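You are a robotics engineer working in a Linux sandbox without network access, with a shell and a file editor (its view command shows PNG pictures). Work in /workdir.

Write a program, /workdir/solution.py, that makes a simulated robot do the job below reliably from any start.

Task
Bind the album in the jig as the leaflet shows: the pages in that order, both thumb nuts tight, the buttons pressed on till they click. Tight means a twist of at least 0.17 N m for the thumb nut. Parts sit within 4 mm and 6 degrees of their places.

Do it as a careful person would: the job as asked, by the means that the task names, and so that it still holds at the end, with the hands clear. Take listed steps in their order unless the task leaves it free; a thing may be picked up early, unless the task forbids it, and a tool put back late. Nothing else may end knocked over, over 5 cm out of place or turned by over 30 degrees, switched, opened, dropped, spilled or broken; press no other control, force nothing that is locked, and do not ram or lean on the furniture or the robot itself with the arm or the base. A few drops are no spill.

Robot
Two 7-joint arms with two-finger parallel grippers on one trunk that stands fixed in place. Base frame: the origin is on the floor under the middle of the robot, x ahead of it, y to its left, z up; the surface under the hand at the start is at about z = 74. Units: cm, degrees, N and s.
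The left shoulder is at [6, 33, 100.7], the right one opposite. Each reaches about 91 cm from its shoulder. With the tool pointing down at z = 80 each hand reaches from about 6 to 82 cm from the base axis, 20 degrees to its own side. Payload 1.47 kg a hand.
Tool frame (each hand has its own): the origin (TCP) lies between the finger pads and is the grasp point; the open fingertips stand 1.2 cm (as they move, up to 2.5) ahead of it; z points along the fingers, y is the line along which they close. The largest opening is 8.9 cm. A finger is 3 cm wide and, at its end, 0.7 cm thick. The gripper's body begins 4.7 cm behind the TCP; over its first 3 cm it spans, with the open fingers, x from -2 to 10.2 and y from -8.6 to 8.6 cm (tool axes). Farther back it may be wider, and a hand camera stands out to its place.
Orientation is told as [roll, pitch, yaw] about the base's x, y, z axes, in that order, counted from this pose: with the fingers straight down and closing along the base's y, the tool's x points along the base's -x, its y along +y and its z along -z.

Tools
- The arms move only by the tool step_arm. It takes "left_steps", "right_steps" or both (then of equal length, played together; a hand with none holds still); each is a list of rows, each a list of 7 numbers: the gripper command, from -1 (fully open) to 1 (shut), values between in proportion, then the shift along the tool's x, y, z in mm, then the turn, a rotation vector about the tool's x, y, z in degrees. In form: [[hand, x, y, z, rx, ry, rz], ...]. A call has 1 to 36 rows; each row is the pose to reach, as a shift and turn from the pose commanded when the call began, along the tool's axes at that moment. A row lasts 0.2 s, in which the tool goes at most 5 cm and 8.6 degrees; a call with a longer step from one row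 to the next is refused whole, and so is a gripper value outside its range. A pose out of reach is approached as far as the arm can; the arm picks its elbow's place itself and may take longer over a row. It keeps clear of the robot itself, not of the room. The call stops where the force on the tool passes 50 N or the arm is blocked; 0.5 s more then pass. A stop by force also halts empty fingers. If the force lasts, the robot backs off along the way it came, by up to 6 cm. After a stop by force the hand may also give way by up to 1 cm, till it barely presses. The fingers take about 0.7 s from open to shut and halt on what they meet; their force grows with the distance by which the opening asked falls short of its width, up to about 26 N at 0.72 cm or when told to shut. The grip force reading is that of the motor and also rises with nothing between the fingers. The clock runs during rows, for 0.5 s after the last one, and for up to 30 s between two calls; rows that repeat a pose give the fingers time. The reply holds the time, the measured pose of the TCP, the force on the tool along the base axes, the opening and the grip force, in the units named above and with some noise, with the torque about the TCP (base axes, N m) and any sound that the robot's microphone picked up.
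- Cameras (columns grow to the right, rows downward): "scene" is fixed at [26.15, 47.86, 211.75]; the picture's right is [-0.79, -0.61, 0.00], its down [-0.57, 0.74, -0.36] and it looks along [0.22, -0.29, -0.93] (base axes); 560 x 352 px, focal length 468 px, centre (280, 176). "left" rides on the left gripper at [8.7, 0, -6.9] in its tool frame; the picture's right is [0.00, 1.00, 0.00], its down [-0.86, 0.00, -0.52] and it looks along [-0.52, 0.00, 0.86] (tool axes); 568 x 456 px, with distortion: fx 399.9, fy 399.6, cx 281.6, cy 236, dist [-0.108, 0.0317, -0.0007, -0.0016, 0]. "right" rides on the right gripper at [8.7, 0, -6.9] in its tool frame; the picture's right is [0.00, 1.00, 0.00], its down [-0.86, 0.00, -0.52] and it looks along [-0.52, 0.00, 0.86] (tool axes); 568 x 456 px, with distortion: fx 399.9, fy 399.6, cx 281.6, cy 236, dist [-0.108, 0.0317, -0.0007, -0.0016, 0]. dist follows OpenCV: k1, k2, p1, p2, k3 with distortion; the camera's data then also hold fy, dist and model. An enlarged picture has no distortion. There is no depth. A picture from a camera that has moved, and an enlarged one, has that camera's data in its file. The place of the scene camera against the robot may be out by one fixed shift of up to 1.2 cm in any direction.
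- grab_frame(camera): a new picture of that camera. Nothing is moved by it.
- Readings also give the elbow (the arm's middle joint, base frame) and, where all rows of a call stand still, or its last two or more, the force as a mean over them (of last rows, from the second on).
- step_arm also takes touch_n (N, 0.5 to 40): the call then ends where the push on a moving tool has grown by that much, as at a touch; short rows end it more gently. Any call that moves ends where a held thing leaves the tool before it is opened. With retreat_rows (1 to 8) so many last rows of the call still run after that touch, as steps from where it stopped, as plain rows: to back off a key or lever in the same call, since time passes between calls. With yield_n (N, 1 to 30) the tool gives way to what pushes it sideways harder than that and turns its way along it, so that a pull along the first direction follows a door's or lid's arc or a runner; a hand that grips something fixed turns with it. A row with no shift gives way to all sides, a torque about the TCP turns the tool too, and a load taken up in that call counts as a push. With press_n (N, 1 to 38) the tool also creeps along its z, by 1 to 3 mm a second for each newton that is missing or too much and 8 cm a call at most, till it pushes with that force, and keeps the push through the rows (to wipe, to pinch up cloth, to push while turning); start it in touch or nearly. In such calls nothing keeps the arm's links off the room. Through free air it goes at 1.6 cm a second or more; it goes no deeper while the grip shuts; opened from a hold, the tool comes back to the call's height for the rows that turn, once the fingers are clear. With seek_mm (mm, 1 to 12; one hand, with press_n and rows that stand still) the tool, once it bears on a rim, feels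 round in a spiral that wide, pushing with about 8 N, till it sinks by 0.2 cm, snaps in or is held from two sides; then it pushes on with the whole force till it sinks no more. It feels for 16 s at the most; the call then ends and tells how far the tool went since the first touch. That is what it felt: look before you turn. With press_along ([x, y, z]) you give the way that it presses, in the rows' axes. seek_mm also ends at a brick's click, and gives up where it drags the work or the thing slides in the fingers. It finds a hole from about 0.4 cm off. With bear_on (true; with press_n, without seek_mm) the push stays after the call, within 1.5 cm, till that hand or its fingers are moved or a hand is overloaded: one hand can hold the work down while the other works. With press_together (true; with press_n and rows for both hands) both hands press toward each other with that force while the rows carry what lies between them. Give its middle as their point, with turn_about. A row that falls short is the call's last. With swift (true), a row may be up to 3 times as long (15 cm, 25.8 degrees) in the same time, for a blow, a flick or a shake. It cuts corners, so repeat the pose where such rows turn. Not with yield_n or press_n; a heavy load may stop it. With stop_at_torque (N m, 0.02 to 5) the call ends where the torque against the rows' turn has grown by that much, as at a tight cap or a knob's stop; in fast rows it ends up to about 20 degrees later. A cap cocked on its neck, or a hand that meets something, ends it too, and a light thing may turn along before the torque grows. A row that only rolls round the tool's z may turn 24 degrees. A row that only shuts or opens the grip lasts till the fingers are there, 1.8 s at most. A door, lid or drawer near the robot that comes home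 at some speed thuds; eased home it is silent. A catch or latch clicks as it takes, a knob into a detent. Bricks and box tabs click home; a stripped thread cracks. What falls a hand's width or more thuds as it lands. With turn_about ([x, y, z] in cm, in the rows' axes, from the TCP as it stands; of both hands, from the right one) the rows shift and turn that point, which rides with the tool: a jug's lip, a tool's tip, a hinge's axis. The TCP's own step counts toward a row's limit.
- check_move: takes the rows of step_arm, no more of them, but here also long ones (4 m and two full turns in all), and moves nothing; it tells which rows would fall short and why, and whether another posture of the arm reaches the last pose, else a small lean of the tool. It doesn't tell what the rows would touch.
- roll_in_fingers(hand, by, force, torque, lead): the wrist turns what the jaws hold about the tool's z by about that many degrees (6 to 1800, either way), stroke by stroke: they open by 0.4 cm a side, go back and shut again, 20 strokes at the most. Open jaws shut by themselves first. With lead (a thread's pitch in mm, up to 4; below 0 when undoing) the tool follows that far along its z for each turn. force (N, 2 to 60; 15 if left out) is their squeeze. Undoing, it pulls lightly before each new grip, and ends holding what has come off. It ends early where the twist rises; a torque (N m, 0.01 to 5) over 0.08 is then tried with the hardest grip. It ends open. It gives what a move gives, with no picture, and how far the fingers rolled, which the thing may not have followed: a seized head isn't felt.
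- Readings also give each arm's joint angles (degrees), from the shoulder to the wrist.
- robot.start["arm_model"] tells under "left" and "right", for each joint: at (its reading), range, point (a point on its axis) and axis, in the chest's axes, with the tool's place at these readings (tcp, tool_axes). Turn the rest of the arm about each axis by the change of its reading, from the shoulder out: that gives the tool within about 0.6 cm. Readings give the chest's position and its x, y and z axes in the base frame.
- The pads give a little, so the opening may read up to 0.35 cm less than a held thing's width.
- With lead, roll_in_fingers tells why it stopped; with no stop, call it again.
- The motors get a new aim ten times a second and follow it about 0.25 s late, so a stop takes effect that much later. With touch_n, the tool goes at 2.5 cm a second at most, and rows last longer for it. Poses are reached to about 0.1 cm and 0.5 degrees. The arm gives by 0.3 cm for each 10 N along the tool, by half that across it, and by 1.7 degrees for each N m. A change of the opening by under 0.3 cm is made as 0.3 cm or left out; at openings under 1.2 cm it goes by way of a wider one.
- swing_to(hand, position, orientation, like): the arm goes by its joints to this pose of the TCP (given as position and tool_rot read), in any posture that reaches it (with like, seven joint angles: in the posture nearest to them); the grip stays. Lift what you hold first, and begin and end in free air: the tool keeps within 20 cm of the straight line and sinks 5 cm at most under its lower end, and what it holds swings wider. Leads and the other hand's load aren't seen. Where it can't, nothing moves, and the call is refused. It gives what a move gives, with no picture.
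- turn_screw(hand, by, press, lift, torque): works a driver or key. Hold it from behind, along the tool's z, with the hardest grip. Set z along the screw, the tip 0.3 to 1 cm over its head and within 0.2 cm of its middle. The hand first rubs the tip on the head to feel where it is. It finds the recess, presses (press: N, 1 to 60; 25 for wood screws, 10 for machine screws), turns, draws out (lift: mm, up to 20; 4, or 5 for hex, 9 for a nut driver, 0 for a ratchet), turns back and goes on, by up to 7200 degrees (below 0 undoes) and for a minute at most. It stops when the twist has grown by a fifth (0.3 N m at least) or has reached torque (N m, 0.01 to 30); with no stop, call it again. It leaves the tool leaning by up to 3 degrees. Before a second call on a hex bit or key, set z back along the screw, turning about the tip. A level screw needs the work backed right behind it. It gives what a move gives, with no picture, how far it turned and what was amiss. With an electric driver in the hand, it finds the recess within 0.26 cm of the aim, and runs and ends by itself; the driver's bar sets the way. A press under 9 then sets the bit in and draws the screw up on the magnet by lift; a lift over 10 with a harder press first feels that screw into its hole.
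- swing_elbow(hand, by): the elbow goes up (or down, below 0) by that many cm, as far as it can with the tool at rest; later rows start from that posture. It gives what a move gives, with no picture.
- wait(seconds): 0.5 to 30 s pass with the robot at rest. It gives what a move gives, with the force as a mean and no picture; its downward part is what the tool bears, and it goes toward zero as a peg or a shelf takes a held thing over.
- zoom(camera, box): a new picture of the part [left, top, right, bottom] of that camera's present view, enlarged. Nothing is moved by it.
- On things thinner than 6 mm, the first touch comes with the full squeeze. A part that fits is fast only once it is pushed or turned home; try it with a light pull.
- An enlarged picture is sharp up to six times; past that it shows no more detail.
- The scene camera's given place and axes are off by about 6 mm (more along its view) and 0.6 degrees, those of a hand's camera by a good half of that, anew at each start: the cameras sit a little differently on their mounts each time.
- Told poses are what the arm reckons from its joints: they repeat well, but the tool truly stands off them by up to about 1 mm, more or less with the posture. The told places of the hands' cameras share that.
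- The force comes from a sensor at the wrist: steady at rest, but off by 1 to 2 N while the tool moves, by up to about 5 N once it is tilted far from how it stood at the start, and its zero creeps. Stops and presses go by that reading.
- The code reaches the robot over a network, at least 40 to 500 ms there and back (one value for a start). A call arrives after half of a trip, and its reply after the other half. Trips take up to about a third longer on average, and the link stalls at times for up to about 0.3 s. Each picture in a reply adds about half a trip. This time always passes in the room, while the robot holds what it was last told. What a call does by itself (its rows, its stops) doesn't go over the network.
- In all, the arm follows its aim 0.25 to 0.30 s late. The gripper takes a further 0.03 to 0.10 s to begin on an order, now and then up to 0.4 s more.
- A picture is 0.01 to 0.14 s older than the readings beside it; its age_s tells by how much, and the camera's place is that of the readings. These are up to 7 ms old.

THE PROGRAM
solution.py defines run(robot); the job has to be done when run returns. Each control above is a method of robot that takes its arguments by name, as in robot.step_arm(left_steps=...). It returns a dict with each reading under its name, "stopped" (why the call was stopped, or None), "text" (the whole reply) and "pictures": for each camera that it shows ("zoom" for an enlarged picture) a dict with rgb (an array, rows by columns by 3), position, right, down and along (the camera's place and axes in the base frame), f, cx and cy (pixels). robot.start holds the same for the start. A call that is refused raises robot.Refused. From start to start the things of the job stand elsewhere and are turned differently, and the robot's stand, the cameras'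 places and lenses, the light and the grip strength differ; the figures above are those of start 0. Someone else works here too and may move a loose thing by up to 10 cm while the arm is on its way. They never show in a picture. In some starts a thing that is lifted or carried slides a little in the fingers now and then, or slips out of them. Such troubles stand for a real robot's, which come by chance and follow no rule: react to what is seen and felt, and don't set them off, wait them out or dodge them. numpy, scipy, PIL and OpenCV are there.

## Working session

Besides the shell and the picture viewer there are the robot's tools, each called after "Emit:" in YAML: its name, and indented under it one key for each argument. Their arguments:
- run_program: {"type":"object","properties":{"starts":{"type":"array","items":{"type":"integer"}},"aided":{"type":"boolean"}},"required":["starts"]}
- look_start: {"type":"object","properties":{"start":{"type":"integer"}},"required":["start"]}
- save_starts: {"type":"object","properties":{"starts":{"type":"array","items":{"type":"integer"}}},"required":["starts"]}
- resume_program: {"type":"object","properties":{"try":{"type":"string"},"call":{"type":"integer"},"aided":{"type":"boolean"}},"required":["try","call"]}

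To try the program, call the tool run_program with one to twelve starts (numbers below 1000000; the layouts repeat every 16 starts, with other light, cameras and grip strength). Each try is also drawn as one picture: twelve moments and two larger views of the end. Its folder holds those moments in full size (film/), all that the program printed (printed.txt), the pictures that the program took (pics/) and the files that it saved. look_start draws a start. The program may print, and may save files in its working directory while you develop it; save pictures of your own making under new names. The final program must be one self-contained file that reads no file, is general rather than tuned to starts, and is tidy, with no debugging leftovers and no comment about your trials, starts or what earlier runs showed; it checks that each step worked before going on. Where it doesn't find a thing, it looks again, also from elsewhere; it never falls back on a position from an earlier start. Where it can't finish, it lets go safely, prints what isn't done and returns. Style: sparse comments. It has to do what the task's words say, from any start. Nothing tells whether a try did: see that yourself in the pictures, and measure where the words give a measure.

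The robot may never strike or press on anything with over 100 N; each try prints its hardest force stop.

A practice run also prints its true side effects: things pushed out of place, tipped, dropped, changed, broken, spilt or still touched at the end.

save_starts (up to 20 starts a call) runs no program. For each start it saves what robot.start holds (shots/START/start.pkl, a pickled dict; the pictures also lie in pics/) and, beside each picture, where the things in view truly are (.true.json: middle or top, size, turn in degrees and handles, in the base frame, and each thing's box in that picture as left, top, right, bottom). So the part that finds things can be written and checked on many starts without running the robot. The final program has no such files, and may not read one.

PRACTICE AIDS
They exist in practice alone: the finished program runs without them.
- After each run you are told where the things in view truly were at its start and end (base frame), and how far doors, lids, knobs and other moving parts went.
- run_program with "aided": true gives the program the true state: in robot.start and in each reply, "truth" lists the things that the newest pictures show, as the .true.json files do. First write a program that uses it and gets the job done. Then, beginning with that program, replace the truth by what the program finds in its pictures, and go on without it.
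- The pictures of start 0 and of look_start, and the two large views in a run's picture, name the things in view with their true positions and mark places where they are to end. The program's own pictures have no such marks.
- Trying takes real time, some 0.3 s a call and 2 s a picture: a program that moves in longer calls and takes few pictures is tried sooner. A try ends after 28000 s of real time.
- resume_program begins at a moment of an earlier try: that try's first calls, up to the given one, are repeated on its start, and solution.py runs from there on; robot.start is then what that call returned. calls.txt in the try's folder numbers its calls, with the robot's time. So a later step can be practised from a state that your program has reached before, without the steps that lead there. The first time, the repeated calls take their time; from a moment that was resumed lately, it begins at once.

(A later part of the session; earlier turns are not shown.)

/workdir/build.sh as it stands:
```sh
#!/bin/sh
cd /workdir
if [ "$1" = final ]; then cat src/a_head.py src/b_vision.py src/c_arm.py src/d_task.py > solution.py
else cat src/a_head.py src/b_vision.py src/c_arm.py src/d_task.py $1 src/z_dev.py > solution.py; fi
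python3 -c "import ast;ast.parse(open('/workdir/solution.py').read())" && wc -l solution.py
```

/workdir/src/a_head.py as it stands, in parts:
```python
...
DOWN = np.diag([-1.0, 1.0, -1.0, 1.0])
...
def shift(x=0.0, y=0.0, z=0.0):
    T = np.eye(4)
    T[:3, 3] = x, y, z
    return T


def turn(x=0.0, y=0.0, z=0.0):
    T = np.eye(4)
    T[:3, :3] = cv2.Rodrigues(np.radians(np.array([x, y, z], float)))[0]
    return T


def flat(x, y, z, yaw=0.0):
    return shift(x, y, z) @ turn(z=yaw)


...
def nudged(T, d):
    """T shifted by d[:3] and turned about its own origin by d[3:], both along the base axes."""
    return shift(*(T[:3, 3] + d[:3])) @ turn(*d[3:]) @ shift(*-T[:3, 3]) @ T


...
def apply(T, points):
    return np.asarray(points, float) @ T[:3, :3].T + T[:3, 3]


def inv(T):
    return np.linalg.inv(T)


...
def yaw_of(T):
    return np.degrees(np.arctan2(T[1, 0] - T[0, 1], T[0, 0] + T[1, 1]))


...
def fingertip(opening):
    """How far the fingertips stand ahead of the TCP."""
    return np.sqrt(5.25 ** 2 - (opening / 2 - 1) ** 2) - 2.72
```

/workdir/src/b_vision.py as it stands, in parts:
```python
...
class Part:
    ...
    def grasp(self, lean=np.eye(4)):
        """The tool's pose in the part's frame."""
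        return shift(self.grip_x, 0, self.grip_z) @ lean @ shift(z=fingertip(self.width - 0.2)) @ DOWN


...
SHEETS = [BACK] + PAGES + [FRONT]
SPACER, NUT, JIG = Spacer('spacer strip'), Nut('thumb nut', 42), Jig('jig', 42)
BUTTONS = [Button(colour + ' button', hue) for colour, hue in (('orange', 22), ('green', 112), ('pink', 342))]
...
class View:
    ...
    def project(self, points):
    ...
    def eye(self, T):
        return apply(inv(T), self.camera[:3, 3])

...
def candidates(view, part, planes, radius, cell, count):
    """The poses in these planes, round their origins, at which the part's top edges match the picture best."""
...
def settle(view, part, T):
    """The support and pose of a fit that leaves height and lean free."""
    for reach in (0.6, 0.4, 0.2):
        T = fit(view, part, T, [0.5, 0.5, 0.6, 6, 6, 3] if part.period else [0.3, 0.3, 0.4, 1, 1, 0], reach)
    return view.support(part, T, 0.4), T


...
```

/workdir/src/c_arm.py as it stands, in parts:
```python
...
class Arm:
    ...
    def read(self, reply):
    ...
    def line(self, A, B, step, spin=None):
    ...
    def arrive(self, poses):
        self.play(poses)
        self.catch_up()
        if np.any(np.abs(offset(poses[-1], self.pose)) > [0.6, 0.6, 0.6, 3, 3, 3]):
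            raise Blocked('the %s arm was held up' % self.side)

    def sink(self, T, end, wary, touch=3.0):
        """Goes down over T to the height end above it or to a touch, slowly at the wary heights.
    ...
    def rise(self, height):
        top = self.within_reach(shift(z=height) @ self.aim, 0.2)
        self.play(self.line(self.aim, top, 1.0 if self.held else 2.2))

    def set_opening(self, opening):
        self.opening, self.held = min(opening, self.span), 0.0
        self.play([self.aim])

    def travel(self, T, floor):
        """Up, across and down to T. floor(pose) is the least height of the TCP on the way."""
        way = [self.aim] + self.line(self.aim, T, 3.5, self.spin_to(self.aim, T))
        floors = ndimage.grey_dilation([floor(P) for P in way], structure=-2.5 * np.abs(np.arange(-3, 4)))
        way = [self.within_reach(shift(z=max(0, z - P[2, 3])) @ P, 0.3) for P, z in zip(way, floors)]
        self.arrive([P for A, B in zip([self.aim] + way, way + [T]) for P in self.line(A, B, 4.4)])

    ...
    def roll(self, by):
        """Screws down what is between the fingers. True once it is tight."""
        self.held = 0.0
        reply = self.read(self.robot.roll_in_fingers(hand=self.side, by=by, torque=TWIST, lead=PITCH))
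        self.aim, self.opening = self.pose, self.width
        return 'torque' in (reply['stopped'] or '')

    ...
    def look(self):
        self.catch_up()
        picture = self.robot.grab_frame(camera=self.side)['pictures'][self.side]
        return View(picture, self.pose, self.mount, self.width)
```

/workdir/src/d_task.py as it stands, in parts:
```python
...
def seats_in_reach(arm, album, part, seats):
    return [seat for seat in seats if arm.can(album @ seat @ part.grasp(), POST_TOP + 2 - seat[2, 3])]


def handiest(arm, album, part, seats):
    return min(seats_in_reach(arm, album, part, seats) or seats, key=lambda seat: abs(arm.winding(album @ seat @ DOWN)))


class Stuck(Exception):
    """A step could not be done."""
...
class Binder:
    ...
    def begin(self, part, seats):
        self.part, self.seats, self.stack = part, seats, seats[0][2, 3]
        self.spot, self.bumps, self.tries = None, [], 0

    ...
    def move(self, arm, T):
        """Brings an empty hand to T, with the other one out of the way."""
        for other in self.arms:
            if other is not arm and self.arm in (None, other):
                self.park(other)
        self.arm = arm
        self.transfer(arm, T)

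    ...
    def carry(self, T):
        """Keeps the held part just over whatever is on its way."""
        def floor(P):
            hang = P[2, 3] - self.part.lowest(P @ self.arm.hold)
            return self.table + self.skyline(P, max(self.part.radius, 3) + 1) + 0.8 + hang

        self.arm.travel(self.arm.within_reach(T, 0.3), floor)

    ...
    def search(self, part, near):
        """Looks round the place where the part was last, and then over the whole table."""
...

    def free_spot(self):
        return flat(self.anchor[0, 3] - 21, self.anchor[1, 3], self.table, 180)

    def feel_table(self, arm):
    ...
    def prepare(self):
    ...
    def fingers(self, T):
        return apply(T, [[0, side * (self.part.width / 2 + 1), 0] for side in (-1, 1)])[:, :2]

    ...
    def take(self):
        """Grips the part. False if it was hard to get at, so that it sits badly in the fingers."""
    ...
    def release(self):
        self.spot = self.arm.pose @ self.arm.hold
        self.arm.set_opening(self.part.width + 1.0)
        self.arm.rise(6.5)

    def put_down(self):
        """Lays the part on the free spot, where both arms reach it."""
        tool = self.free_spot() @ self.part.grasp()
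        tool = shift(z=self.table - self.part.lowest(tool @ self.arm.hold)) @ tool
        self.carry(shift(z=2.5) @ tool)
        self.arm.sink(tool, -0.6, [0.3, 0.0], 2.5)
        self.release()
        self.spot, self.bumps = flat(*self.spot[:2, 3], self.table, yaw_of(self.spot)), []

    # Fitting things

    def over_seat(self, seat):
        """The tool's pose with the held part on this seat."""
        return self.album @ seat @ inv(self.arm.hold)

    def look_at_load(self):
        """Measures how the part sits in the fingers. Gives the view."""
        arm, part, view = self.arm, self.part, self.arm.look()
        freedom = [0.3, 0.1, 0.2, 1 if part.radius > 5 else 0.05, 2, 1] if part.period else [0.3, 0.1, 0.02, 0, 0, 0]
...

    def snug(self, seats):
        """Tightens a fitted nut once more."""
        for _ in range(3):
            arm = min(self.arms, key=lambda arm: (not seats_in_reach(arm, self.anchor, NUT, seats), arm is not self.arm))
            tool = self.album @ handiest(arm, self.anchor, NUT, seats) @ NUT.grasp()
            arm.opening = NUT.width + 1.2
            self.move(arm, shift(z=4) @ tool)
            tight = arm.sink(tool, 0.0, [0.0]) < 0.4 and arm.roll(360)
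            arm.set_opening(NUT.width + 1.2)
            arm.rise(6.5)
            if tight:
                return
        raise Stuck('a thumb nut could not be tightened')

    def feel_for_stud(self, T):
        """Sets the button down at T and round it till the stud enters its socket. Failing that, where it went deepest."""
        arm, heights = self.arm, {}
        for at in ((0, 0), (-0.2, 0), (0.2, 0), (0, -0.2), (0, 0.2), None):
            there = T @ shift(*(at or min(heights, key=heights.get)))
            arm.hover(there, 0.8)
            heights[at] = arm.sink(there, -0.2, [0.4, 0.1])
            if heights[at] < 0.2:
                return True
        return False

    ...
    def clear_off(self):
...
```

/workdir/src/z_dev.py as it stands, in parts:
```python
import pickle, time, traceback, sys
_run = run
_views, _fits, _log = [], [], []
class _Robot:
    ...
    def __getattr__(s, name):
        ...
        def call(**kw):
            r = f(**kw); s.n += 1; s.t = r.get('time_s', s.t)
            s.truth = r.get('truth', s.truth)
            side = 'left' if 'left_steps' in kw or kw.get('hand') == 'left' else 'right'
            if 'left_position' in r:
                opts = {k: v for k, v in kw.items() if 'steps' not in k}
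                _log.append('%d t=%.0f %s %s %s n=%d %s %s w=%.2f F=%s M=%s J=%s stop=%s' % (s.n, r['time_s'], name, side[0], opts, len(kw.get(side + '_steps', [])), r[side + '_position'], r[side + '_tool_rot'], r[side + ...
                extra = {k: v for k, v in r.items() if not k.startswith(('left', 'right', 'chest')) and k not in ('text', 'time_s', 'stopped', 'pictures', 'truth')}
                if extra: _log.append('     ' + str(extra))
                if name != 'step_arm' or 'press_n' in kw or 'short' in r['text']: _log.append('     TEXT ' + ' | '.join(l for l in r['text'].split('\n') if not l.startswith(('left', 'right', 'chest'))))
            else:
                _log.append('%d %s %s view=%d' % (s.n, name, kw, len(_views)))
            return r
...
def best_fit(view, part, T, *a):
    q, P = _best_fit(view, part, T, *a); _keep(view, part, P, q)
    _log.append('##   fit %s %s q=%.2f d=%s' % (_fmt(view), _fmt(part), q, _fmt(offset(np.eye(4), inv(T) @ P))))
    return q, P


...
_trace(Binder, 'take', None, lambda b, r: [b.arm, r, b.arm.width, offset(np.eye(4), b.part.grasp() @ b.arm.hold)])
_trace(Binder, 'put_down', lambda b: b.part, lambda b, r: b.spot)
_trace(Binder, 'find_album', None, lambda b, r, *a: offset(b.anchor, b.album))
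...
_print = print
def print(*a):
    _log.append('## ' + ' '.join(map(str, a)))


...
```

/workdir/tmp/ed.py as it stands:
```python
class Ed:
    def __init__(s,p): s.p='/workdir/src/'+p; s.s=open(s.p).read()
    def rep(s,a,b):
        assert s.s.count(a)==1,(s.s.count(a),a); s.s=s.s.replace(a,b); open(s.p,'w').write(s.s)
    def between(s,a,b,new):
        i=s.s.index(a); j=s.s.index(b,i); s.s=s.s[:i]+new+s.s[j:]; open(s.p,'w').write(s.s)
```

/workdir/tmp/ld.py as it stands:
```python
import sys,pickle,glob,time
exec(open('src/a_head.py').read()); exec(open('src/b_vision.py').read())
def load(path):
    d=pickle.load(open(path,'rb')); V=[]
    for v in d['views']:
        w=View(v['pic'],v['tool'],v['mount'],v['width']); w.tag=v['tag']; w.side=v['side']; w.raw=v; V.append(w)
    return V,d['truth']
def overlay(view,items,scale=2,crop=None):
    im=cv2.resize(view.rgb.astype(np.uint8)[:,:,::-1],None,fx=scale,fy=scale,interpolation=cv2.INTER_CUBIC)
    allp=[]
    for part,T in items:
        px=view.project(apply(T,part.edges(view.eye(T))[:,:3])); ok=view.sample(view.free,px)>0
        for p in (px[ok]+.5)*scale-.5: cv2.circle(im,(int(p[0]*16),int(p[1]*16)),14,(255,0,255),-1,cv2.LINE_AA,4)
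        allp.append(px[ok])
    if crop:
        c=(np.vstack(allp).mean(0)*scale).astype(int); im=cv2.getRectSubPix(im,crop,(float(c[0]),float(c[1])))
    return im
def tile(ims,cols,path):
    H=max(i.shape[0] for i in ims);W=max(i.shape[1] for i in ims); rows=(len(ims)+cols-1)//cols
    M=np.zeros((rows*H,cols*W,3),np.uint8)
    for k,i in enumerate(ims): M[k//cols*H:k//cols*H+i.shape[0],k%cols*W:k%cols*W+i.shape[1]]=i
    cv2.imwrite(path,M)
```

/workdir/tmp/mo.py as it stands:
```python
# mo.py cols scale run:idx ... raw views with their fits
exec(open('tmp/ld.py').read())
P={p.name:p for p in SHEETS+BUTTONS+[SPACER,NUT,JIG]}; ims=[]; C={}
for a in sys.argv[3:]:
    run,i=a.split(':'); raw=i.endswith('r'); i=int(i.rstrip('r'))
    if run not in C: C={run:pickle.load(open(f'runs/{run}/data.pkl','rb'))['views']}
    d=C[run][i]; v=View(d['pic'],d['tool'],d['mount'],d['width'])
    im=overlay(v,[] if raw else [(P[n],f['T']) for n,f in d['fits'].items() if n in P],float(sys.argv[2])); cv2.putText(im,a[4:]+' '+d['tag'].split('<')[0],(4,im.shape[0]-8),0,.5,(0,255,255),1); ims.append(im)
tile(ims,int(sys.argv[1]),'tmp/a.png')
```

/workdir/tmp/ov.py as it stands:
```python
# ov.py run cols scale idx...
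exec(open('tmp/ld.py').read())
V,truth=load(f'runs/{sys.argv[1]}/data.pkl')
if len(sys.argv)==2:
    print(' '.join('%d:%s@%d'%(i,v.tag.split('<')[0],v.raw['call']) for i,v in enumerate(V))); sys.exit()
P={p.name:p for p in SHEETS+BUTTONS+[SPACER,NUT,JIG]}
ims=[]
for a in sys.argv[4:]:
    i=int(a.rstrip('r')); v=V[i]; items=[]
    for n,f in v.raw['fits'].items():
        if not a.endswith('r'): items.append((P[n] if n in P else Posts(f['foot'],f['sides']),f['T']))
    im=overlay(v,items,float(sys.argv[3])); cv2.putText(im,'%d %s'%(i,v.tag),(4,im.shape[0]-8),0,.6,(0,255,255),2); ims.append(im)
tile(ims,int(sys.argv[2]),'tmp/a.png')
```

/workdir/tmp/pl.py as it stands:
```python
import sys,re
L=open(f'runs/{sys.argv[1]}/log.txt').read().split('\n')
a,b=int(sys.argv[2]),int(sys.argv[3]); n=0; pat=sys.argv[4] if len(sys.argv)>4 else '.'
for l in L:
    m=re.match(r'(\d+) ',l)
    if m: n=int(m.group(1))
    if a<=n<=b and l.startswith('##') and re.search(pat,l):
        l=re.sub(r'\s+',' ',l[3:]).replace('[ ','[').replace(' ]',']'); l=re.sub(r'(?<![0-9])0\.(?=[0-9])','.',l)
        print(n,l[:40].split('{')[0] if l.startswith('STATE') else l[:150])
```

```bash
cd /workdir; python3 - <<'E'
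exec(open('/workdir/tmp/ed.py').read())
d=Ed('d_task.py')
d.rep('''    def free_spot(self):
        return flat(self.anchor[0, 3] - 21, self.anchor[1, 3], self.table, 180)
''','''    def free_spot(self, yaw=180):
        return flat(self.anchor[0, 3] - 21, self.anchor[1, 3], self.table, yaw)
''')
d.rep('''    def put_down(self):
        """Lays the part on the free spot, where both arms reach it."""
        tool = self.free_spot() @ self.part.grasp()
''','''    def put_down(self, yaw=180):
        """Lays the part on the free spot, where both arms reach it."""
        tool = self.free_spot(yaw) @ self.part.grasp()
''')
d.rep('''    # Fitting things
''','''    def tip_over(self, foot, start, end):
        """Gives the round part at foot a quarter turn that takes its middle from the height start to end.
        The hand leans so far that it grips with a corner of its fingers."""
        def tool(z, pitch):
            return foot @ shift(z=z) @ DOWN @ turn(y=pitch) @ grip

        arm, width, pitches = self.arm, self.part.width, np.linspace(-22, 68, 13)
        grip = shift(1.5 - (start - 0.23) / 0.93, 0, 0.35 - fingertip(width))
        arm.arrive(arm.line(arm.aim, tool(3.5, pitches[0]), 2) + [tool(3.5, pitch) for pitch in pitches])
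        arm.sink(tool(start, pitches[-1]), 0.0, [0.0])
        arm.set_opening(width - 0.9)
        if abs(arm.width - width) > 0.3:
            arm.set_opening(width + 1.0)
            arm.rise(4)
            raise Amiss
        arm.held, arm.hold = arm.width, inv(arm.pose) @ foot
        arm.arrive([tool(3.5, pitch) for pitch in pitches[::-1]])
        arm.sink(tool(end, pitches[0]), -0.1, [0.0, 0.5], 2.5)
        arm.set_opening(width + 1.0)
        arm.rise(3)

    # Fitting things
''')
d.between("    def snug(self, seats):","    def feel_for_stud",'''    def snug(self, seats):
        """Tightens a fitted nut once more."""
        for _ in range(3):
            arm = min(self.arms, key=lambda arm: (not seats_in_reach(arm, self.anchor, NUT, seats), arm is not self.arm))
            T = self.album @ handiest(arm, self.anchor, NUT, seats)
            arm.opening = NUT.width + 1.2
            self.move(arm, shift(z=4) @ T @ NUT.grasp())
            support, seen = best_fit(arm.look(), NUT, T, [0.3, 0.3, 0.03, 0, 0, 0], [np.eye(4)])
            tight = arm.sink((seen if support > 0.55 else T) @ NUT.grasp(), 0.0, [0.0]) < 0.4 and arm.roll(360)
            arm.set_opening(NUT.width + 1.2)
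            arm.rise(6.5)
            if tight:
                return
        raise Stuck('a thumb nut could not be tightened')

''')
E
cat > tmp/t29.py <<'E'


def _truth(b, part):
    key = part.name.split()[0]
    c = [t for t in b.robot.truth or [] if t['name'].startswith(key)]
    F = b.free_spot()
    t = min(c, key=lambda t: np.hypot(t['centre'][0] - F[0, 3], t['centre'][1] - F[1, 3])) if c else None
    return t and (np.round(np.array(t['centre']) - F[:3, 3], 1).tolist(), t['tilt'])


def _run(robot):
    b = Binder(robot); b.prepare()
    seed = int(np.array(robot.start['pictures']['left']['rgb'], float).sum())
    for part, mids in ((NUT, (0.85, 1.21, 0.45, 1.21, 0.85)), (BUTTONS[1 + seed % 2], (0.45, 0.965, 0.45, 0.965, 0.45))):
        b.begin(part, [shift(z=5.3)]); b.stack = 0
        b.spot = b.search(part, None)
        b.take(); arm = b.arm; arm.rise(1.5)
        yaw = 90 * np.sign(arm.shoulder[1])
        b.put_down(yaw); foot = flat(*b.spot[:2, 3], b.table, yaw); out = []
        for k in range(4):
            try:
                b.tip_over(foot, mids[k], mids[k + 1])
            except (Amiss, Blocked, Slipped) as e:
                out.append(repr(e)); break
            keep = arm.opening
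            for T in ([shift(z=8) @ foot @ DOWN @ shift(-4), shift(z=5.5) @ foot @ turn(z=40 * (k - 1)) @ DOWN] if k < 3 else []) + [shift(z=8) @ foot @ DOWN] * (k == 3):
                arm.travel(T, lambda P: 0); arm.look()
            out.append(_truth(b, part))
        _print(part.name, arm.side, out)
        if part is NUT:
            b.spot = flat(*foot[:2, 3], b.table, 180)
            try:
                b.take(); arm = b.arm; arm.rise(1.5); b.carry(shift(0, 15 * np.sign(arm.shoulder[1]) * -1, 1) @ b.free_spot() @ part.grasp()); arm.sink(arm.aim, -1.3, [-1]); b.release()
            except Amiss: _print('retake failed'); return
    b.clear_off()
E
./build.sh tmp/t29.py; sed -i 's/^_run = run$/_run = globals().get("_run", run)/' src/z_dev.py; ./build.sh tmp/t29.py
```

```text
1410 solution.py
1410 solution.py
```

Emit:
run_program:
  starts: [0,2,8,12]
  aided: true

```text
start 0: the program ran to its end; ended at 126 s after 51 calls; force stops 0; side effects: album nut2 is still touched; picture: runs/027_start0/film.png
truly, at the start (base frame, cm): binding jig middle [63.3, 12.7, 74.7], turned -4.0 degrees; brown back cover middle [66.0, 47.2, 77.8], turned -90.0 degrees; spacer strip middle [54.4, 32.8, 75.5], turned 0.0 degrees; yellow album page middle [55.4, -17.8, 75.1], turned -90.0 degrees; spacer strip middle [60.2, 32.8, 75.5], turned 0.0 degrees; teal album page middle [55.4, 47.2, 75.1], turned -90.0 degrees; spacer strip middle [66.0, 32.8, 75.5], turned 0.0 degrees; red album page middle [76.6, 47.2, 75.1], turned -90.0 degrees; spacer strip middle [71.8, 32.8, 75.5], turned 0.0 degrees; blue album page middle [76.6, -17.8, 75.1], turned -90.0 degrees; spacer strip middle [77.6, 32.8, 75.5], turned 0.0 degrees; purple front cover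 middle [66.0, -17.8, 75.1], turned -90.0 degrees; thumb nut middle [55.3, -6.9, 75.2], turned -176.0 degrees; thumb nut middle [73.5, -7.2, 75.2], turned 88.0 degrees; pink snap button middle [72.0, -3.5, 75.6], turned 90.0 degrees; green snap button middle [67.0, -3.5, 75.6], turned 90.0 degrees
truly, at the end (base frame, cm): binding jig middle [63.3, 12.7, 74.7], turned -4.0 degrees; brown back cover middle [66.0, 47.2, 77.8], turned -90.0 degrees; spacer strip middle [54.4, 32.8, 75.5], turned 0.0 degrees; yellow album page middle [55.4, -17.8, 75.1], turned -90.0 degrees; spacer strip middle [60.2, 32.8, 75.5], turned 0.0 degrees; teal album page middle [55.4, 47.2, 75.1], turned -90.0 degrees; spacer strip middle [66.0, 32.8, 75.5], turned 0.0 degrees; red album page middle [76.6, 47.2, 75.1], turned -90.0 degrees; spacer strip middle [71.8, 32.8, 75.5], turned 0.0 degrees; blue album page middle [76.6, -17.8, 75.1], turned -90.0 degrees; spacer strip middle [77.6, 32.8, 75.5], turned 0.0 degrees; purple front cover middle [66.0, -17.8, 75.1], turned -90.0 degrees; thumb nut middle [55.3, -6.9, 75.2], turned -176.0 degrees; thumb nut middle [73.5, -7.2, 76.8], turned 88.0 degrees; pink snap button middle [72.0, -3.5, 75.6], turned 90.0 degrees; green snap button middle [67.0, -3.5, 75.6], turned 90.0 degrees
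_run(r)
    ~~~~^^^
  File "solution.py", line 1260, in _run
    b.put_down(yaw); foot = flat(*b.spot[:2, 3], b.table, yaw); out = []
    ~~~~~~~~~~^^^^^
  File "solution.py", line 1345, in g
    if enter: _log.append('## > %s %s' % (name, _fmt(enter(self, *a))))
                                                     ~~~~~^^^^^^^^^^
TypeError: <lambda>() takes 1 positional argument but 2 were given

calls 51 real 286 s | sim 126.3

start 2: the program ran to its end; ended at 159 s after 64 calls; force stops 0; side effects: album nut2 is still touched; picture: runs/027_start2/film.png
truly, at the start (base frame, cm): binding jig middle [57.2, -0.8, 74.7], turned -87.0 degrees; brown back cover middle [66.0, 32.2, 77.8], turned -90.0 degrees; spacer strip middle [54.4, 17.8, 75.5], turned 0.0 degrees; yellow album page middle [54.4, -34.1, 75.1], turned -92.0 degrees; spacer strip middle [60.2, 17.8, 75.5], turned 0.0 degrees; teal album page middle [55.4, 32.2, 75.1], turned -90.0 degrees; spacer strip middle [66.0, 17.8, 75.5], turned 0.0 degrees; red album page middle [76.6, 32.2, 75.1], turned -90.0 degrees; spacer strip middle [71.8, 17.8, 75.5], turned 0.0 degrees; blue album page middle [75.6, -34.8, 75.1], turned -92.0 degrees; spacer strip middle [77.6, 17.8, 75.5], turned 0.0 degrees; purple front cover middle [65.0, -34.4, 75.1], turned -92.0 degrees; thumb nut middle [54.2, -14.2, 74.6], turned -144.0 degrees; thumb nut middle [71.6, -13.8, 74.6], turned 178.0 degrees; pink snap button middle [71.5, -20.3, 75.6], turned 88.0 degrees; green snap button middle [66.5, -20.2, 75.6], turned 88.0 degrees
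truly, at the end (base frame, cm): binding jig middle [57.2, -0.8, 74.7], turned -87.0 degrees; brown back cover middle [66.0, 32.2, 77.8], turned -90.0 degrees; spacer strip middle [54.4, 17.8, 75.5], turned 0.0 degrees; yellow album page middle [54.4, -34.1, 75.1], turned -92.0 degrees; spacer strip middle [60.2, 17.8, 75.5], turned 0.0 degrees; teal album page middle [55.4, 32.2, 75.1], turned -90.0 degrees; spacer strip middle [66.0, 17.8, 75.5], turned 0.0 degrees; red album page middle [76.6, 32.2, 75.1], turned -90.0 degrees; spacer strip middle [71.8, 17.8, 75.5], turned 0.0 degrees; blue album page middle [75.6, -34.8, 75.1], turned -92.0 degrees; spacer strip middle [77.6, 17.8, 75.5], turned 0.0 degrees; purple front cover middle [65.0, -34.4, 75.1], turned -92.0 degrees; thumb nut middle [54.2, -14.2, 74.6], turned -144.0 degrees; thumb nut middle [71.6, -13.8, 76.1], turned 179.0 degrees; pink snap button middle [71.5, -20.3, 75.6], turned 88.0 degrees; green snap button middle [66.5, -20.2, 75.6], turned 88.0 degrees
_run(r)
    ~~~~^^^
  File "solution.py", line 1260, in _run
    b.put_down(yaw); foot = flat(*b.spot[:2, 3], b.table, yaw); out = []
    ~~~~~~~~~~^^^^^
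  File "solution.py", line 1345, in g
    if enter: _log.append('## > %s %s' % (name, _fmt(enter(self, *a))))
                                                     ~~~~~^^^^^^^^^^
TypeError: <lambda>() takes 1 positional argument but 2 were given

calls 64 real 331 s | sim 158.5

start 8: the program ran to its end; ended at 131 s after 48 calls; force stops 0; side effects: album nut2 is still touched; picture: runs/027_start8/film.png
truly, at the start (base frame, cm): binding jig middle [52.3, 7.1, 74.7], turned 150.0 degrees; brown back cover middle [61.0, 42.2, 77.8], turned -90.0 degrees; spacer strip middle [49.4, 27.8, 75.5], turned 0.0 degrees; yellow album page middle [50.4, -22.8, 75.1], turned -90.0 degrees; spacer strip middle [55.2, 27.8, 75.5], turned 0.0 degrees; teal album page middle [50.4, 42.2, 75.1], turned -90.0 degrees; spacer strip middle [61.0, 27.8, 75.5], turned 0.0 degrees; red album page middle [71.6, 42.2, 75.1], turned -90.0 degrees; spacer strip middle [66.8, 27.8, 75.5], turned 0.0 degrees; blue album page middle [71.6, -22.8, 75.1], turned -90.0 degrees; spacer strip middle [72.6, 27.8, 75.5], turned 0.0 degrees; purple front cover middle [61.0, -22.8, 75.1], turned -90.0 degrees; thumb nut middle [49.5, -8.5, 75.2], turned 90.0 degrees; thumb nut middle [53.8, -9.5, 75.2], turned 84.0 degrees; pink snap button middle [67.0, -8.5, 75.6], turned 90.0 degrees; green snap button middle [62.0, -8.5, 75.6], turned 90.0 degrees
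truly, at the end (base frame, cm): binding jig middle [52.3, 7.1, 74.7], turned 150.0 degrees; brown back cover middle [61.0, 42.2, 77.8], turned -90.0 degrees; spacer strip middle [49.4, 27.8, 75.5], turned 0.0 degrees; yellow album page middle [50.4, -22.8, 75.1], turned -90.0 degrees; spacer strip middle [55.2, 27.8, 75.5], turned 0.0 degrees; teal album page middle [50.4, 42.2, 75.1], turned -90.0 degrees; spacer strip middle [61.0, 27.8, 75.5], turned 0.0 degrees; red album page middle [71.6, 42.2, 75.1], turned -90.0 degrees; spacer strip middle [66.8, 27.8, 75.5], turned 0.0 degrees; blue album page middle [71.6, -22.8, 75.1], turned -90.0 degrees; spacer strip middle [72.6, 27.8, 75.5], turned 0.0 degrees; purple front cover middle [61.0, -22.8, 75.1], turned -90.0 degrees; thumb nut middle [49.5, -8.5, 75.2], turned 90.0 degrees; thumb nut middle [53.8, -9.4, 76.7], turned 84.0 degrees; pink snap button middle [67.0, -8.5, 75.6], turned 90.0 degrees; green snap button middle [62.0, -8.5, 75.6], turned 90.0 degrees
_run(r)
    ~~~~^^^
  File "solution.py", line 1260, in _run
    b.put_down(yaw); foot = flat(*b.spot[:2, 3], b.table, yaw); out = []
    ~~~~~~~~~~^^^^^
  File "solution.py", line 1345, in g
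    if enter: _log.append('## > %s %s' % (name, _fmt(enter(self, *a))))
                                                     ~~~~~^^^^^^^^^^
TypeError: <lambda>() takes 1 positional argument but 2 were given

calls 48 real 286 s | sim 131.1

start 12: the program ran to its end; ended at 138 s after 51 calls; force stops 0; side effects: album nut1 is still touched; picture: runs/027_start12/film.png
truly, at the start (base frame, cm): binding jig middle [66.0, 9.5, 74.7], turned -1.0 degrees; brown back cover middle [61.0, 42.2, 77.8], turned -90.0 degrees; spacer strip middle [49.4, 27.8, 75.5], turned 0.0 degrees; yellow album page middle [50.4, -22.8, 75.1], turned -90.0 degrees; spacer strip middle [55.2, 27.8, 75.5], turned 0.0 degrees; teal album page middle [50.4, 42.2, 75.1], turned -90.0 degrees; spacer strip middle [61.0, 27.8, 75.5], turned 0.0 degrees; red album page middle [71.6, 42.2, 75.1], turned -90.0 degrees; spacer strip middle [66.8, 27.8, 75.5], turned 0.0 degrees; blue album page middle [71.6, -22.8, 75.1], turned -90.0 degrees; spacer strip middle [72.6, 27.8, 75.5], turned 0.0 degrees; purple front cover middle [61.0, -22.8, 75.1], turned -90.0 degrees; thumb nut middle [59.3, -12.7, 75.2], turned 30.0 degrees; thumb nut middle [56.7, -4.0, 74.9], turned 172.0 degrees; pink snap button middle [67.0, -8.5, 75.6], turned 90.0 degrees; green snap button middle [62.0, -8.5, 75.6], turned 90.0 degrees
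truly, at the end (base frame, cm): binding jig middle [66.0, 9.5, 74.7], turned -1.0 degrees; brown back cover middle [61.0, 42.2, 77.8], turned -90.0 degrees; spacer strip middle [49.4, 27.8, 75.5], turned 0.0 degrees; yellow album page middle [50.4, -22.8, 75.1], turned -90.0 degrees; spacer strip middle [55.2, 27.8, 75.5], turned 0.0 degrees; teal album page middle [50.4, 42.2, 75.1], turned -90.0 degrees; spacer strip middle [61.0, 27.8, 75.5], turned 0.0 degrees; red album page middle [71.6, 42.2, 75.1], turned -90.0 degrees; spacer strip middle [66.8, 27.8, 75.5], turned 0.0 degrees; blue album page middle [71.6, -22.8, 75.1], turned -90.0 degrees; spacer strip middle [72.6, 27.8, 75.5], turned 0.0 degrees; purple front cover middle [61.0, -22.8, 75.1], turned -90.0 degrees; thumb nut middle [59.3, -12.7, 76.8], turned 30.0 degrees; thumb nut middle [56.7, -4.0, 74.9], turned 172.0 degrees; pink snap button middle [67.0, -8.5, 75.6], turned 90.0 degrees; green snap button middle [62.0, -8.5, 75.6], turned 90.0 degrees
_run(r)
    ~~~~^^^
  File "solution.py", line 1260, in _run
    b.put_down(yaw); foot = flat(*b.spot[:2, 3], b.table, yaw); out = []
    ~~~~~~~~~~^^^^^
  File "solution.py", line 1345, in g
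    if enter: _log.append('## > %s %s' % (name, _fmt(enter(self, *a))))
                                                     ~~~~~^^^^^^^^^^
TypeError: <lambda>() takes 1 positional argument but 2 were given

calls 51 real 294 s | sim 137.8
```

```bash
cd /workdir; sed -i "s/_trace(Binder, 'put_down', lambda b: b.part, lambda b, r: b.spot)/_trace(Binder, 'put_down', lambda b, *a: b.part, lambda b, r, *a: b.spot)/" src/z_dev.py; ./build.sh tmp/t29.py; python3 tmp/pl.py 027_start2 0 100 | cut -c1-150; python3 tmp/ov.py 027_start2
```

```text
1410 solution.py
15 < survey jig:5 spacer:4 thumb:2 brown:1 yellow:1 teal:1 red:1 blue:1 purple:1 orange:1 green:1 pink:1
15 < search (jig,None,<57.35 -1.18 74.00 y92.6 t.0>)
18 < feel_table 73.99
18 > calibrate l
26 < calibrate [.55, .18, -.37, -.11, .1, -.03]
30 < recognise (v6,jig,<57.16 -.77 73.99 y-87.4 t.0>,.85)
30 < find_jig <57.16 -.77 74.79 y-87.4 t.0>
30 > calibrate r
55 < calibrate [.02, -.36, -.26, .01, .02, .05]
55 < search (thumb,None,<71.61 -14.22 74.00 y.0 t.0>)
59 < recognise (v16,thumb,<71.56 -13.83 73.99 y.0 t.0>,.91)
61 < recognise (v17,thumb,<71.51 -13.84 73.99 y-.0 t.0>,.90)
62 < sink (-.06,to,.00,[.01, -.03, -.03, .1, .1],[-.3, .1, .1])
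63 < take (r,True,2.45,[.0, .0, .05, -.0, .1, -.1])
64 Traceback (most recent call last):
0:overlook@6 1:overlook@11 2:overlook@15 3:calibrate@22 4:calibrate@24 5:calibrate@26 6:find_jig@30 7:calibrate@35 8:calibrate@37 9:calibrate@39 10:calibrate@43 11:calibrate@45 12:calibrate@47 13:calibrate@51 14:calibrate@53 15:calibrate@55 16:approach@59 17:approach@61
```

Emit:
run_program:
  starts: [0,2,8,12]
  aided: true

```text
start 0: the program ran to its end; ended at 130 s after 52 calls; force stops 0; side effects: none; picture: runs/028_start0/film.png
truly, at the start (base frame, cm): binding jig middle [63.3, 12.7, 74.7], turned -4.0 degrees; brown back cover middle [66.0, 47.2, 77.8], turned -90.0 degrees; spacer strip middle [54.4, 32.8, 75.5], turned 0.0 degrees; yellow album page middle [55.4, -17.8, 75.1], turned -90.0 degrees; spacer strip middle [60.2, 32.8, 75.5], turned 0.0 degrees; teal album page middle [55.4, 47.2, 75.1], turned -90.0 degrees; spacer strip middle [66.0, 32.8, 75.5], turned 0.0 degrees; red album page middle [76.6, 47.2, 75.1], turned -90.0 degrees; spacer strip middle [71.8, 32.8, 75.5], turned 0.0 degrees; blue album page middle [76.6, -17.8, 75.1], turned -90.0 degrees; spacer strip middle [77.6, 32.8, 75.5], turned 0.0 degrees; purple front cover middle [66.0, -17.8, 75.1], turned -90.0 degrees; thumb nut middle [55.3, -6.9, 75.2], turned -176.0 degrees; thumb nut middle [73.5, -7.2, 75.2], turned 88.0 degrees; pink snap button middle [72.0, -3.5, 75.6], turned 90.0 degrees; green snap button middle [67.0, -3.5, 75.6], turned 90.0 degrees
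truly, at the end (base frame, cm): binding jig middle [63.3, 12.7, 74.7], turned -4.0 degrees; brown back cover middle [66.0, 47.2, 77.8], turned -90.0 degrees; spacer strip middle [54.4, 32.8, 75.5], turned 0.0 degrees; yellow album page middle [55.4, -17.8, 75.1], turned -90.0 degrees; spacer strip middle [60.2, 32.8, 75.5], turned 0.0 degrees; teal album page middle [55.4, 47.2, 75.1], turned -90.0 degrees; spacer strip middle [66.0, 32.8, 75.5], turned 0.0 degrees; red album page middle [76.6, 47.2, 75.1], turned -90.0 degrees; spacer strip middle [71.8, 32.8, 75.5], turned 0.0 degrees; blue album page middle [76.6, -17.8, 75.1], turned -90.0 degrees; spacer strip middle [77.6, 32.8, 75.5], turned 0.0 degrees; purple front cover middle [66.0, -17.8, 75.1], turned -90.0 degrees; thumb nut middle [55.3, -6.9, 75.2], turned -176.0 degrees; thumb nut middle [73.4, -7.2, 75.2], turned 90.0 degrees; pink snap button middle [72.0, -3.5, 75.6], turned 90.0 degrees; green snap button middle [67.0, -3.5, 75.6], turned 90.0 degrees
n
    _run(r)
    ~~~~^^^
  File "solution.py", line 1258, in _run
    b.take(); arm = b.arm; arm.rise(1.5)
                           ~~~~~~~~^^^^^
  File "solution.py", line 670, in rise
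    self.play(self.line(self.aim, top, 1.0 if self.held else 2.2))
    ~~~~~~~~~^^^^^^^^^^^^^^^^^^^^^^^^^^^^^^^^^^^^^^^^^^^^^^^^^^^^^
  File "solution.py", line 618, in play
    raise Slipped
<run_path>.Slipped

calls 52 real 326 s | sim 130.0

start 2: the program ran to its end; ended at 337 s after 158 calls; force stops 0; side effects: none; picture: runs/028_start2/film.png
truly, at the start (base frame, cm): binding jig middle [57.2, -0.8, 74.7], turned -87.0 degrees; brown back cover middle [66.0, 32.2, 77.8], turned -90.0 degrees; spacer strip middle [54.4, 17.8, 75.5], turned 0.0 degrees; yellow album page middle [54.4, -34.1, 75.1], turned -92.0 degrees; spacer strip middle [60.2, 17.8, 75.5], turned 0.0 degrees; teal album page middle [55.4, 32.2, 75.1], turned -90.0 degrees; spacer strip middle [66.0, 17.8, 75.5], turned 0.0 degrees; red album page middle [76.6, 32.2, 75.1], turned -90.0 degrees; spacer strip middle [71.8, 17.8, 75.5], turned 0.0 degrees; blue album page middle [75.6, -34.8, 75.1], turned -92.0 degrees; spacer strip middle [77.6, 17.8, 75.5], turned 0.0 degrees; purple front cover middle [65.0, -34.4, 75.1], turned -92.0 degrees; thumb nut middle [54.2, -14.2, 74.6], turned -144.0 degrees; thumb nut middle [71.6, -13.8, 74.6], turned 178.0 degrees; pink snap button middle [71.5, -20.3, 75.6], turned 88.0 degrees; green snap button middle [66.5, -20.2, 75.6], turned 88.0 degrees
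truly, at the end (base frame, cm): binding jig middle [57.2, -0.8, 74.7], turned -87.0 degrees; brown back cover middle [66.0, 32.2, 77.8], turned -90.0 degrees; spacer strip middle [54.4, 17.8, 75.5], turned 0.0 degrees; yellow album page middle [54.4, -34.1, 75.1], turned -92.0 degrees; spacer strip middle [60.2, 17.8, 75.5], turned 0.0 degrees; teal album page middle [55.4, 32.2, 75.1], turned -90.0 degrees; spacer strip middle [66.0, 17.8, 75.5], turned 0.0 degrees; red album page middle [76.6, 32.2, 75.1], turned -90.0 degrees; spacer strip middle [71.8, 17.8, 75.5], turned 0.0 degrees; blue album page middle [75.6, -34.8, 75.1], turned -92.0 degrees; spacer strip middle [77.6, 17.8, 75.5], turned 0.0 degrees; purple front cover middle [65.0, -34.4, 75.1], turned -92.0 degrees; thumb nut middle [54.2, -14.2, 74.6], turned -144.0 degrees; thumb nut middle [36.1, 14.3, 74.6], turned -111.0 degrees; pink snap button middle [71.5, -20.3, 75.6], turned 88.0 degrees; green snap button middle [36.3, -0.8, 74.4], turned 176.0 degrees
thumb nut right [([0.1, -0.4, 1.2], 90), 'Slipped()']
green button right [([0.4, 0.1, 1.0], 90), ([-0.0, 0.0, 0.4], 180), ([-0.2, -0.1, 1.0], 90), ([0.2, -0.1, 0.4], 0)]
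calls 158 real 632 s | sim 337.0

start 8: the program ran to its end; ended at 347 s after 150 calls; force stops 0; side effects: none; picture: runs/028_start8/film.png
truly, at the start (base frame, cm): binding jig middle [52.3, 7.1, 74.7], turned 150.0 degrees; brown back cover middle [61.0, 42.2, 77.8], turned -90.0 degrees; spacer strip middle [49.4, 27.8, 75.5], turned 0.0 degrees; yellow album page middle [50.4, -22.8, 75.1], turned -90.0 degrees; spacer strip middle [55.2, 27.8, 75.5], turned 0.0 degrees; teal album page middle [50.4, 42.2, 75.1], turned -90.0 degrees; spacer strip middle [61.0, 27.8, 75.5], turned 0.0 degrees; red album page middle [71.6, 42.2, 75.1], turned -90.0 degrees; spacer strip middle [66.8, 27.8, 75.5], turned 0.0 degrees; blue album page middle [71.6, -22.8, 75.1], turned -90.0 degrees; spacer strip middle [72.6, 27.8, 75.5], turned 0.0 degrees; purple front cover middle [61.0, -22.8, 75.1], turned -90.0 degrees; thumb nut middle [49.5, -8.5, 75.2], turned 90.0 degrees; thumb nut middle [53.8, -9.5, 75.2], turned 84.0 degrees; pink snap button middle [67.0, -8.5, 75.6], turned 90.0 degrees; green snap button middle [62.0, -8.5, 75.6], turned 90.0 degrees
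truly, at the end (base frame, cm): binding jig middle [52.3, 7.1, 74.7], turned 150.0 degrees; brown back cover middle [61.0, 42.2, 77.8], turned -90.0 degrees; spacer strip middle [49.4, 27.8, 75.5], turned 0.0 degrees; yellow album page middle [50.4, -22.8, 75.1], turned -90.0 degrees; spacer strip middle [55.2, 27.8, 75.5], turned 0.0 degrees; teal album page middle [50.4, 42.2, 75.1], turned -90.0 degrees; spacer strip middle [61.0, 27.8, 75.5], turned 0.0 degrees; red album page middle [71.6, 42.2, 75.1], turned -90.0 degrees; spacer strip middle [66.8, 27.8, 75.5], turned 0.0 degrees; blue album page middle [71.6, -22.8, 75.1], turned -90.0 degrees; spacer strip middle [72.6, 27.8, 75.5], turned 0.0 degrees; thumb nut middle [49.5, -8.5, 75.2], turned 90.0 degrees; thumb nut middle [31.4, 22.2, 74.6], turned 105.0 degrees; pink snap button middle [67.0, -8.5, 75.6], turned 90.0 degrees; green snap button middle [32.4, 2.1, 74.4], turned -122.0 degrees; orange snap button middle [72.0, -8.5, 75.6], turned 90.0 degrees
thumb nut right [([0.3, -0.3, 1.3], 90), None, ([-0.1, 0.2, 1.2], 90), ([0.0, 0.0, 0.6], 0)]
green button right [([-0.1, -2.0, 0.4], 0), ([1.1, -5.0, 0.4], 180), 'Amiss()']
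calls 150 real 643 s | sim 346.8

start 12: the program ran to its end; ended at 352 s after 157 calls; force stops 0; side effects: none; picture: runs/028_start12/film.png
truly, at the start (base frame, cm): binding jig middle [66.0, 9.5, 74.7], turned -1.0 degrees; brown back cover middle [61.0, 42.2, 77.8], turned -90.0 degrees; spacer strip middle [49.4, 27.8, 75.5], turned 0.0 degrees; yellow album page middle [50.4, -22.8, 75.1], turned -90.0 degrees; spacer strip middle [55.2, 27.8, 75.5], turned 0.0 degrees; teal album page middle [50.4, 42.2, 75.1], turned -90.0 degrees; spacer strip middle [61.0, 27.8, 75.5], turned 0.0 degrees; red album page middle [71.6, 42.2, 75.1], turned -90.0 degrees; spacer strip middle [66.8, 27.8, 75.5], turned 0.0 degrees; blue album page middle [71.6, -22.8, 75.1], turned -90.0 degrees; spacer strip middle [72.6, 27.8, 75.5], turned 0.0 degrees; purple front cover middle [61.0, -22.8, 75.1], turned -90.0 degrees; thumb nut middle [59.3, -12.7, 75.2], turned 30.0 degrees; thumb nut middle [56.7, -4.0, 74.9], turned 172.0 degrees; pink snap button middle [67.0, -8.5, 75.6], turned 90.0 degrees; green snap button middle [62.0, -8.5, 75.6], turned 90.0 degrees
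truly, at the end (base frame, cm): binding jig middle [66.0, 9.5, 74.7], turned -1.0 degrees; brown back cover middle [61.0, 42.2, 77.8], turned -90.0 degrees; spacer strip middle [49.4, 27.8, 75.5], turned 0.0 degrees; yellow album page middle [50.4, -22.8, 75.1], turned -90.0 degrees; spacer strip middle [55.2, 27.8, 75.5], turned 0.0 degrees; teal album page middle [50.4, 42.2, 75.1], turned -90.0 degrees; spacer strip middle [61.0, 27.8, 75.5], turned 0.0 degrees; red album page middle [71.6, 42.2, 75.1], turned -90.0 degrees; spacer strip middle [66.8, 27.8, 75.5], turned 0.0 degrees; blue album page middle [71.6, -22.8, 75.1], turned -90.0 degrees; spacer strip middle [72.6, 27.8, 75.5], turned 0.0 degrees; purple front cover middle [61.0, -22.8, 75.1], turned -90.0 degrees; thumb nut middle [45.0, -5.5, 75.6], turned 75.0 degrees; thumb nut middle [56.7, -4.0, 74.9], turned 172.0 degrees; pink snap button middle [67.0, -8.5, 75.6], turned 90.0 degrees; green snap button middle [44.9, 8.3, 74.4], turned -31.0 degrees
thumb nut right [([0.2, 0.1, 1.2], 90), ([0.2, 0.3, 0.6], 180), ([0.1, 0.4, 1.2], 90), ([0.2, 0.2, 0.6], 0)]
green button left [([-0.1, -1.2, 0.4], 180), 'Amiss()']
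calls 157 real 658 s | sim 352.0
```

```bash
cd /workdir; python3 tmp/mo.py 3 0.7 028_start2:7r 028_start2:8r 028_start2:9r 028_start2:10r 028_start2:11r 028_start2:12r; cat > tmp/t30.py <<'E'
exec(open('tmp/ld.py').read())
marks = np.array([[x, y, 0.25] for x in (-7, 0, 7) for y in (-4.7, 4.7)])
for run in sys.argv[1:]:
    V,_=load(f'runs/{run}/data.pkl'); V=[v for v in V if v.tag.startswith('calib')]
    for k in range(0,len(V)-2,3):
        views=V[k:k+3]; mount=views[0].raw['mount']; c=views[0].tool[:2,3]
        t=min((t for t in views[0].raw['truth'] if 'page' in t['name'] or 'front' in t['name']),key=lambda t:np.hypot(*(t['centre'][:2]-c)))
        part=[p for p in SHEETS if p.name.split()[0]==t['name'].split()[0]][0]; T=flat(*t['centre'][:2],74.6,t['yaw'])
        pixels=[];S=[]
        for v in views:
            s,seen=settle(v,part,(candidates(v,part,[T],4,part.cell,1) or [T])[0]); pixels.append(v.project(apply(seen,marks))); S.append(round(s,2))
        def misfit(p):
            for view in views: view.camera = view.tool @ nudged(mount, p[:6])
            points = apply(flat(*p[6:8], 74.6, p[8]), marks)
            return np.r_[np.ravel([view.project(points) - seen for view, seen in zip(views, pixels)]), p[:6] / 0.4]
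        r=least_squares(misfit,np.r_[np.zeros(6),T[:2,3],yaw_of(T)])
        print(run,views[0].side,part.name[:5],S,'max %.1f rms %.2f'%(np.abs(r.fun).max(),r.fun[:36].std()),np.round(r.x[:6],2),np.round(r.fun[:36].reshape(3,6,2).mean(1),1).tolist())
E
python3 tmp/t30.py 028_start2 028_start0 028_start8 028_start12
```

```text
028_start2 left teal  [0.94, 0.95, 0.94] max 1.4 rms 0.26 [ 0.56  0.18 -0.35 -0.12  0.09 -0.02] [[0.2, 0.1], [-0.2, 0.0], [0.1, -0.2]]
028_start2 right yello [0.94, 0.86, 0.93] max 4.5 rms 1.58 [-0.22 -0.34 -0.31  0.1   0.77  0.06] [[-0.6, 0.8], [-0.2, -1.4], [0.8, 0.5]]
028_start2 right purpl [0.92, 0.93, 0.91] max 0.9 rms 0.28 [ 0.04 -0.36 -0.27 -0.01 -0.1   0.05] [[-0.4, 0.1], [0.1, -0.3], [0.3, 0.2]]
028_start2 right blue  [0.94, 0.95, 0.93] max 0.9 rms 0.21 [ 0.02 -0.37 -0.27  0.    0.02  0.05] [[0.0, -0.2], [0.2, 0.1], [-0.2, 0.1]]
028_start0 left teal  [0.94, 0.84, 0.93] max 4.3 rms 1.64 [-0.34  0.04 -0.68 -0.44  0.62 -0.02] [[-0.9, 0.6], [0.1, -1.5], [0.8, 0.8]]
028_start0 right yello [0.94, 0.84, 0.93] max 4.8 rms 1.64 [-0.13  0.08 -0.47 -0.28  0.76 -0.01] [[-0.8, 0.4], [0.3, -1.3], [0.5, 0.8]]
028_start8 left teal  [0.95, 0.95, 0.94] max 1.2 rms 0.14 [-0.36 -0.04  0.47  0.17  0.01  0.  ] [[-0.0, 0.1], [-0.1, -0.1], [0.1, -0.0]]
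028_start8 right yello [0.92, 0.94, 0.92] max 1.1 rms 0.28 [ 0.19  0.16  0.44 -0.27  0.29 -0.02] [[-0.1, 0.3], [-0.1, -0.2], [0.3, -0.1]]
028_start12 left teal  [0.95, 0.95, 0.94] max 0.6 rms 0.15 [ 0.15 -0.17  0.02  0.07  0.24  0.02] [[0.0, -0.0], [-0.0, 0.0], [-0.0, -0.0]]
028_start12 right yello [0.94, 0.85, 0.93] max 5.0 rms 1.69 [-0.07  0.1  -0.57 -0.3   0.88 -0.  ] [[-0.7, 0.3], [0.3, -1.3], [0.4, 0.9]]
```

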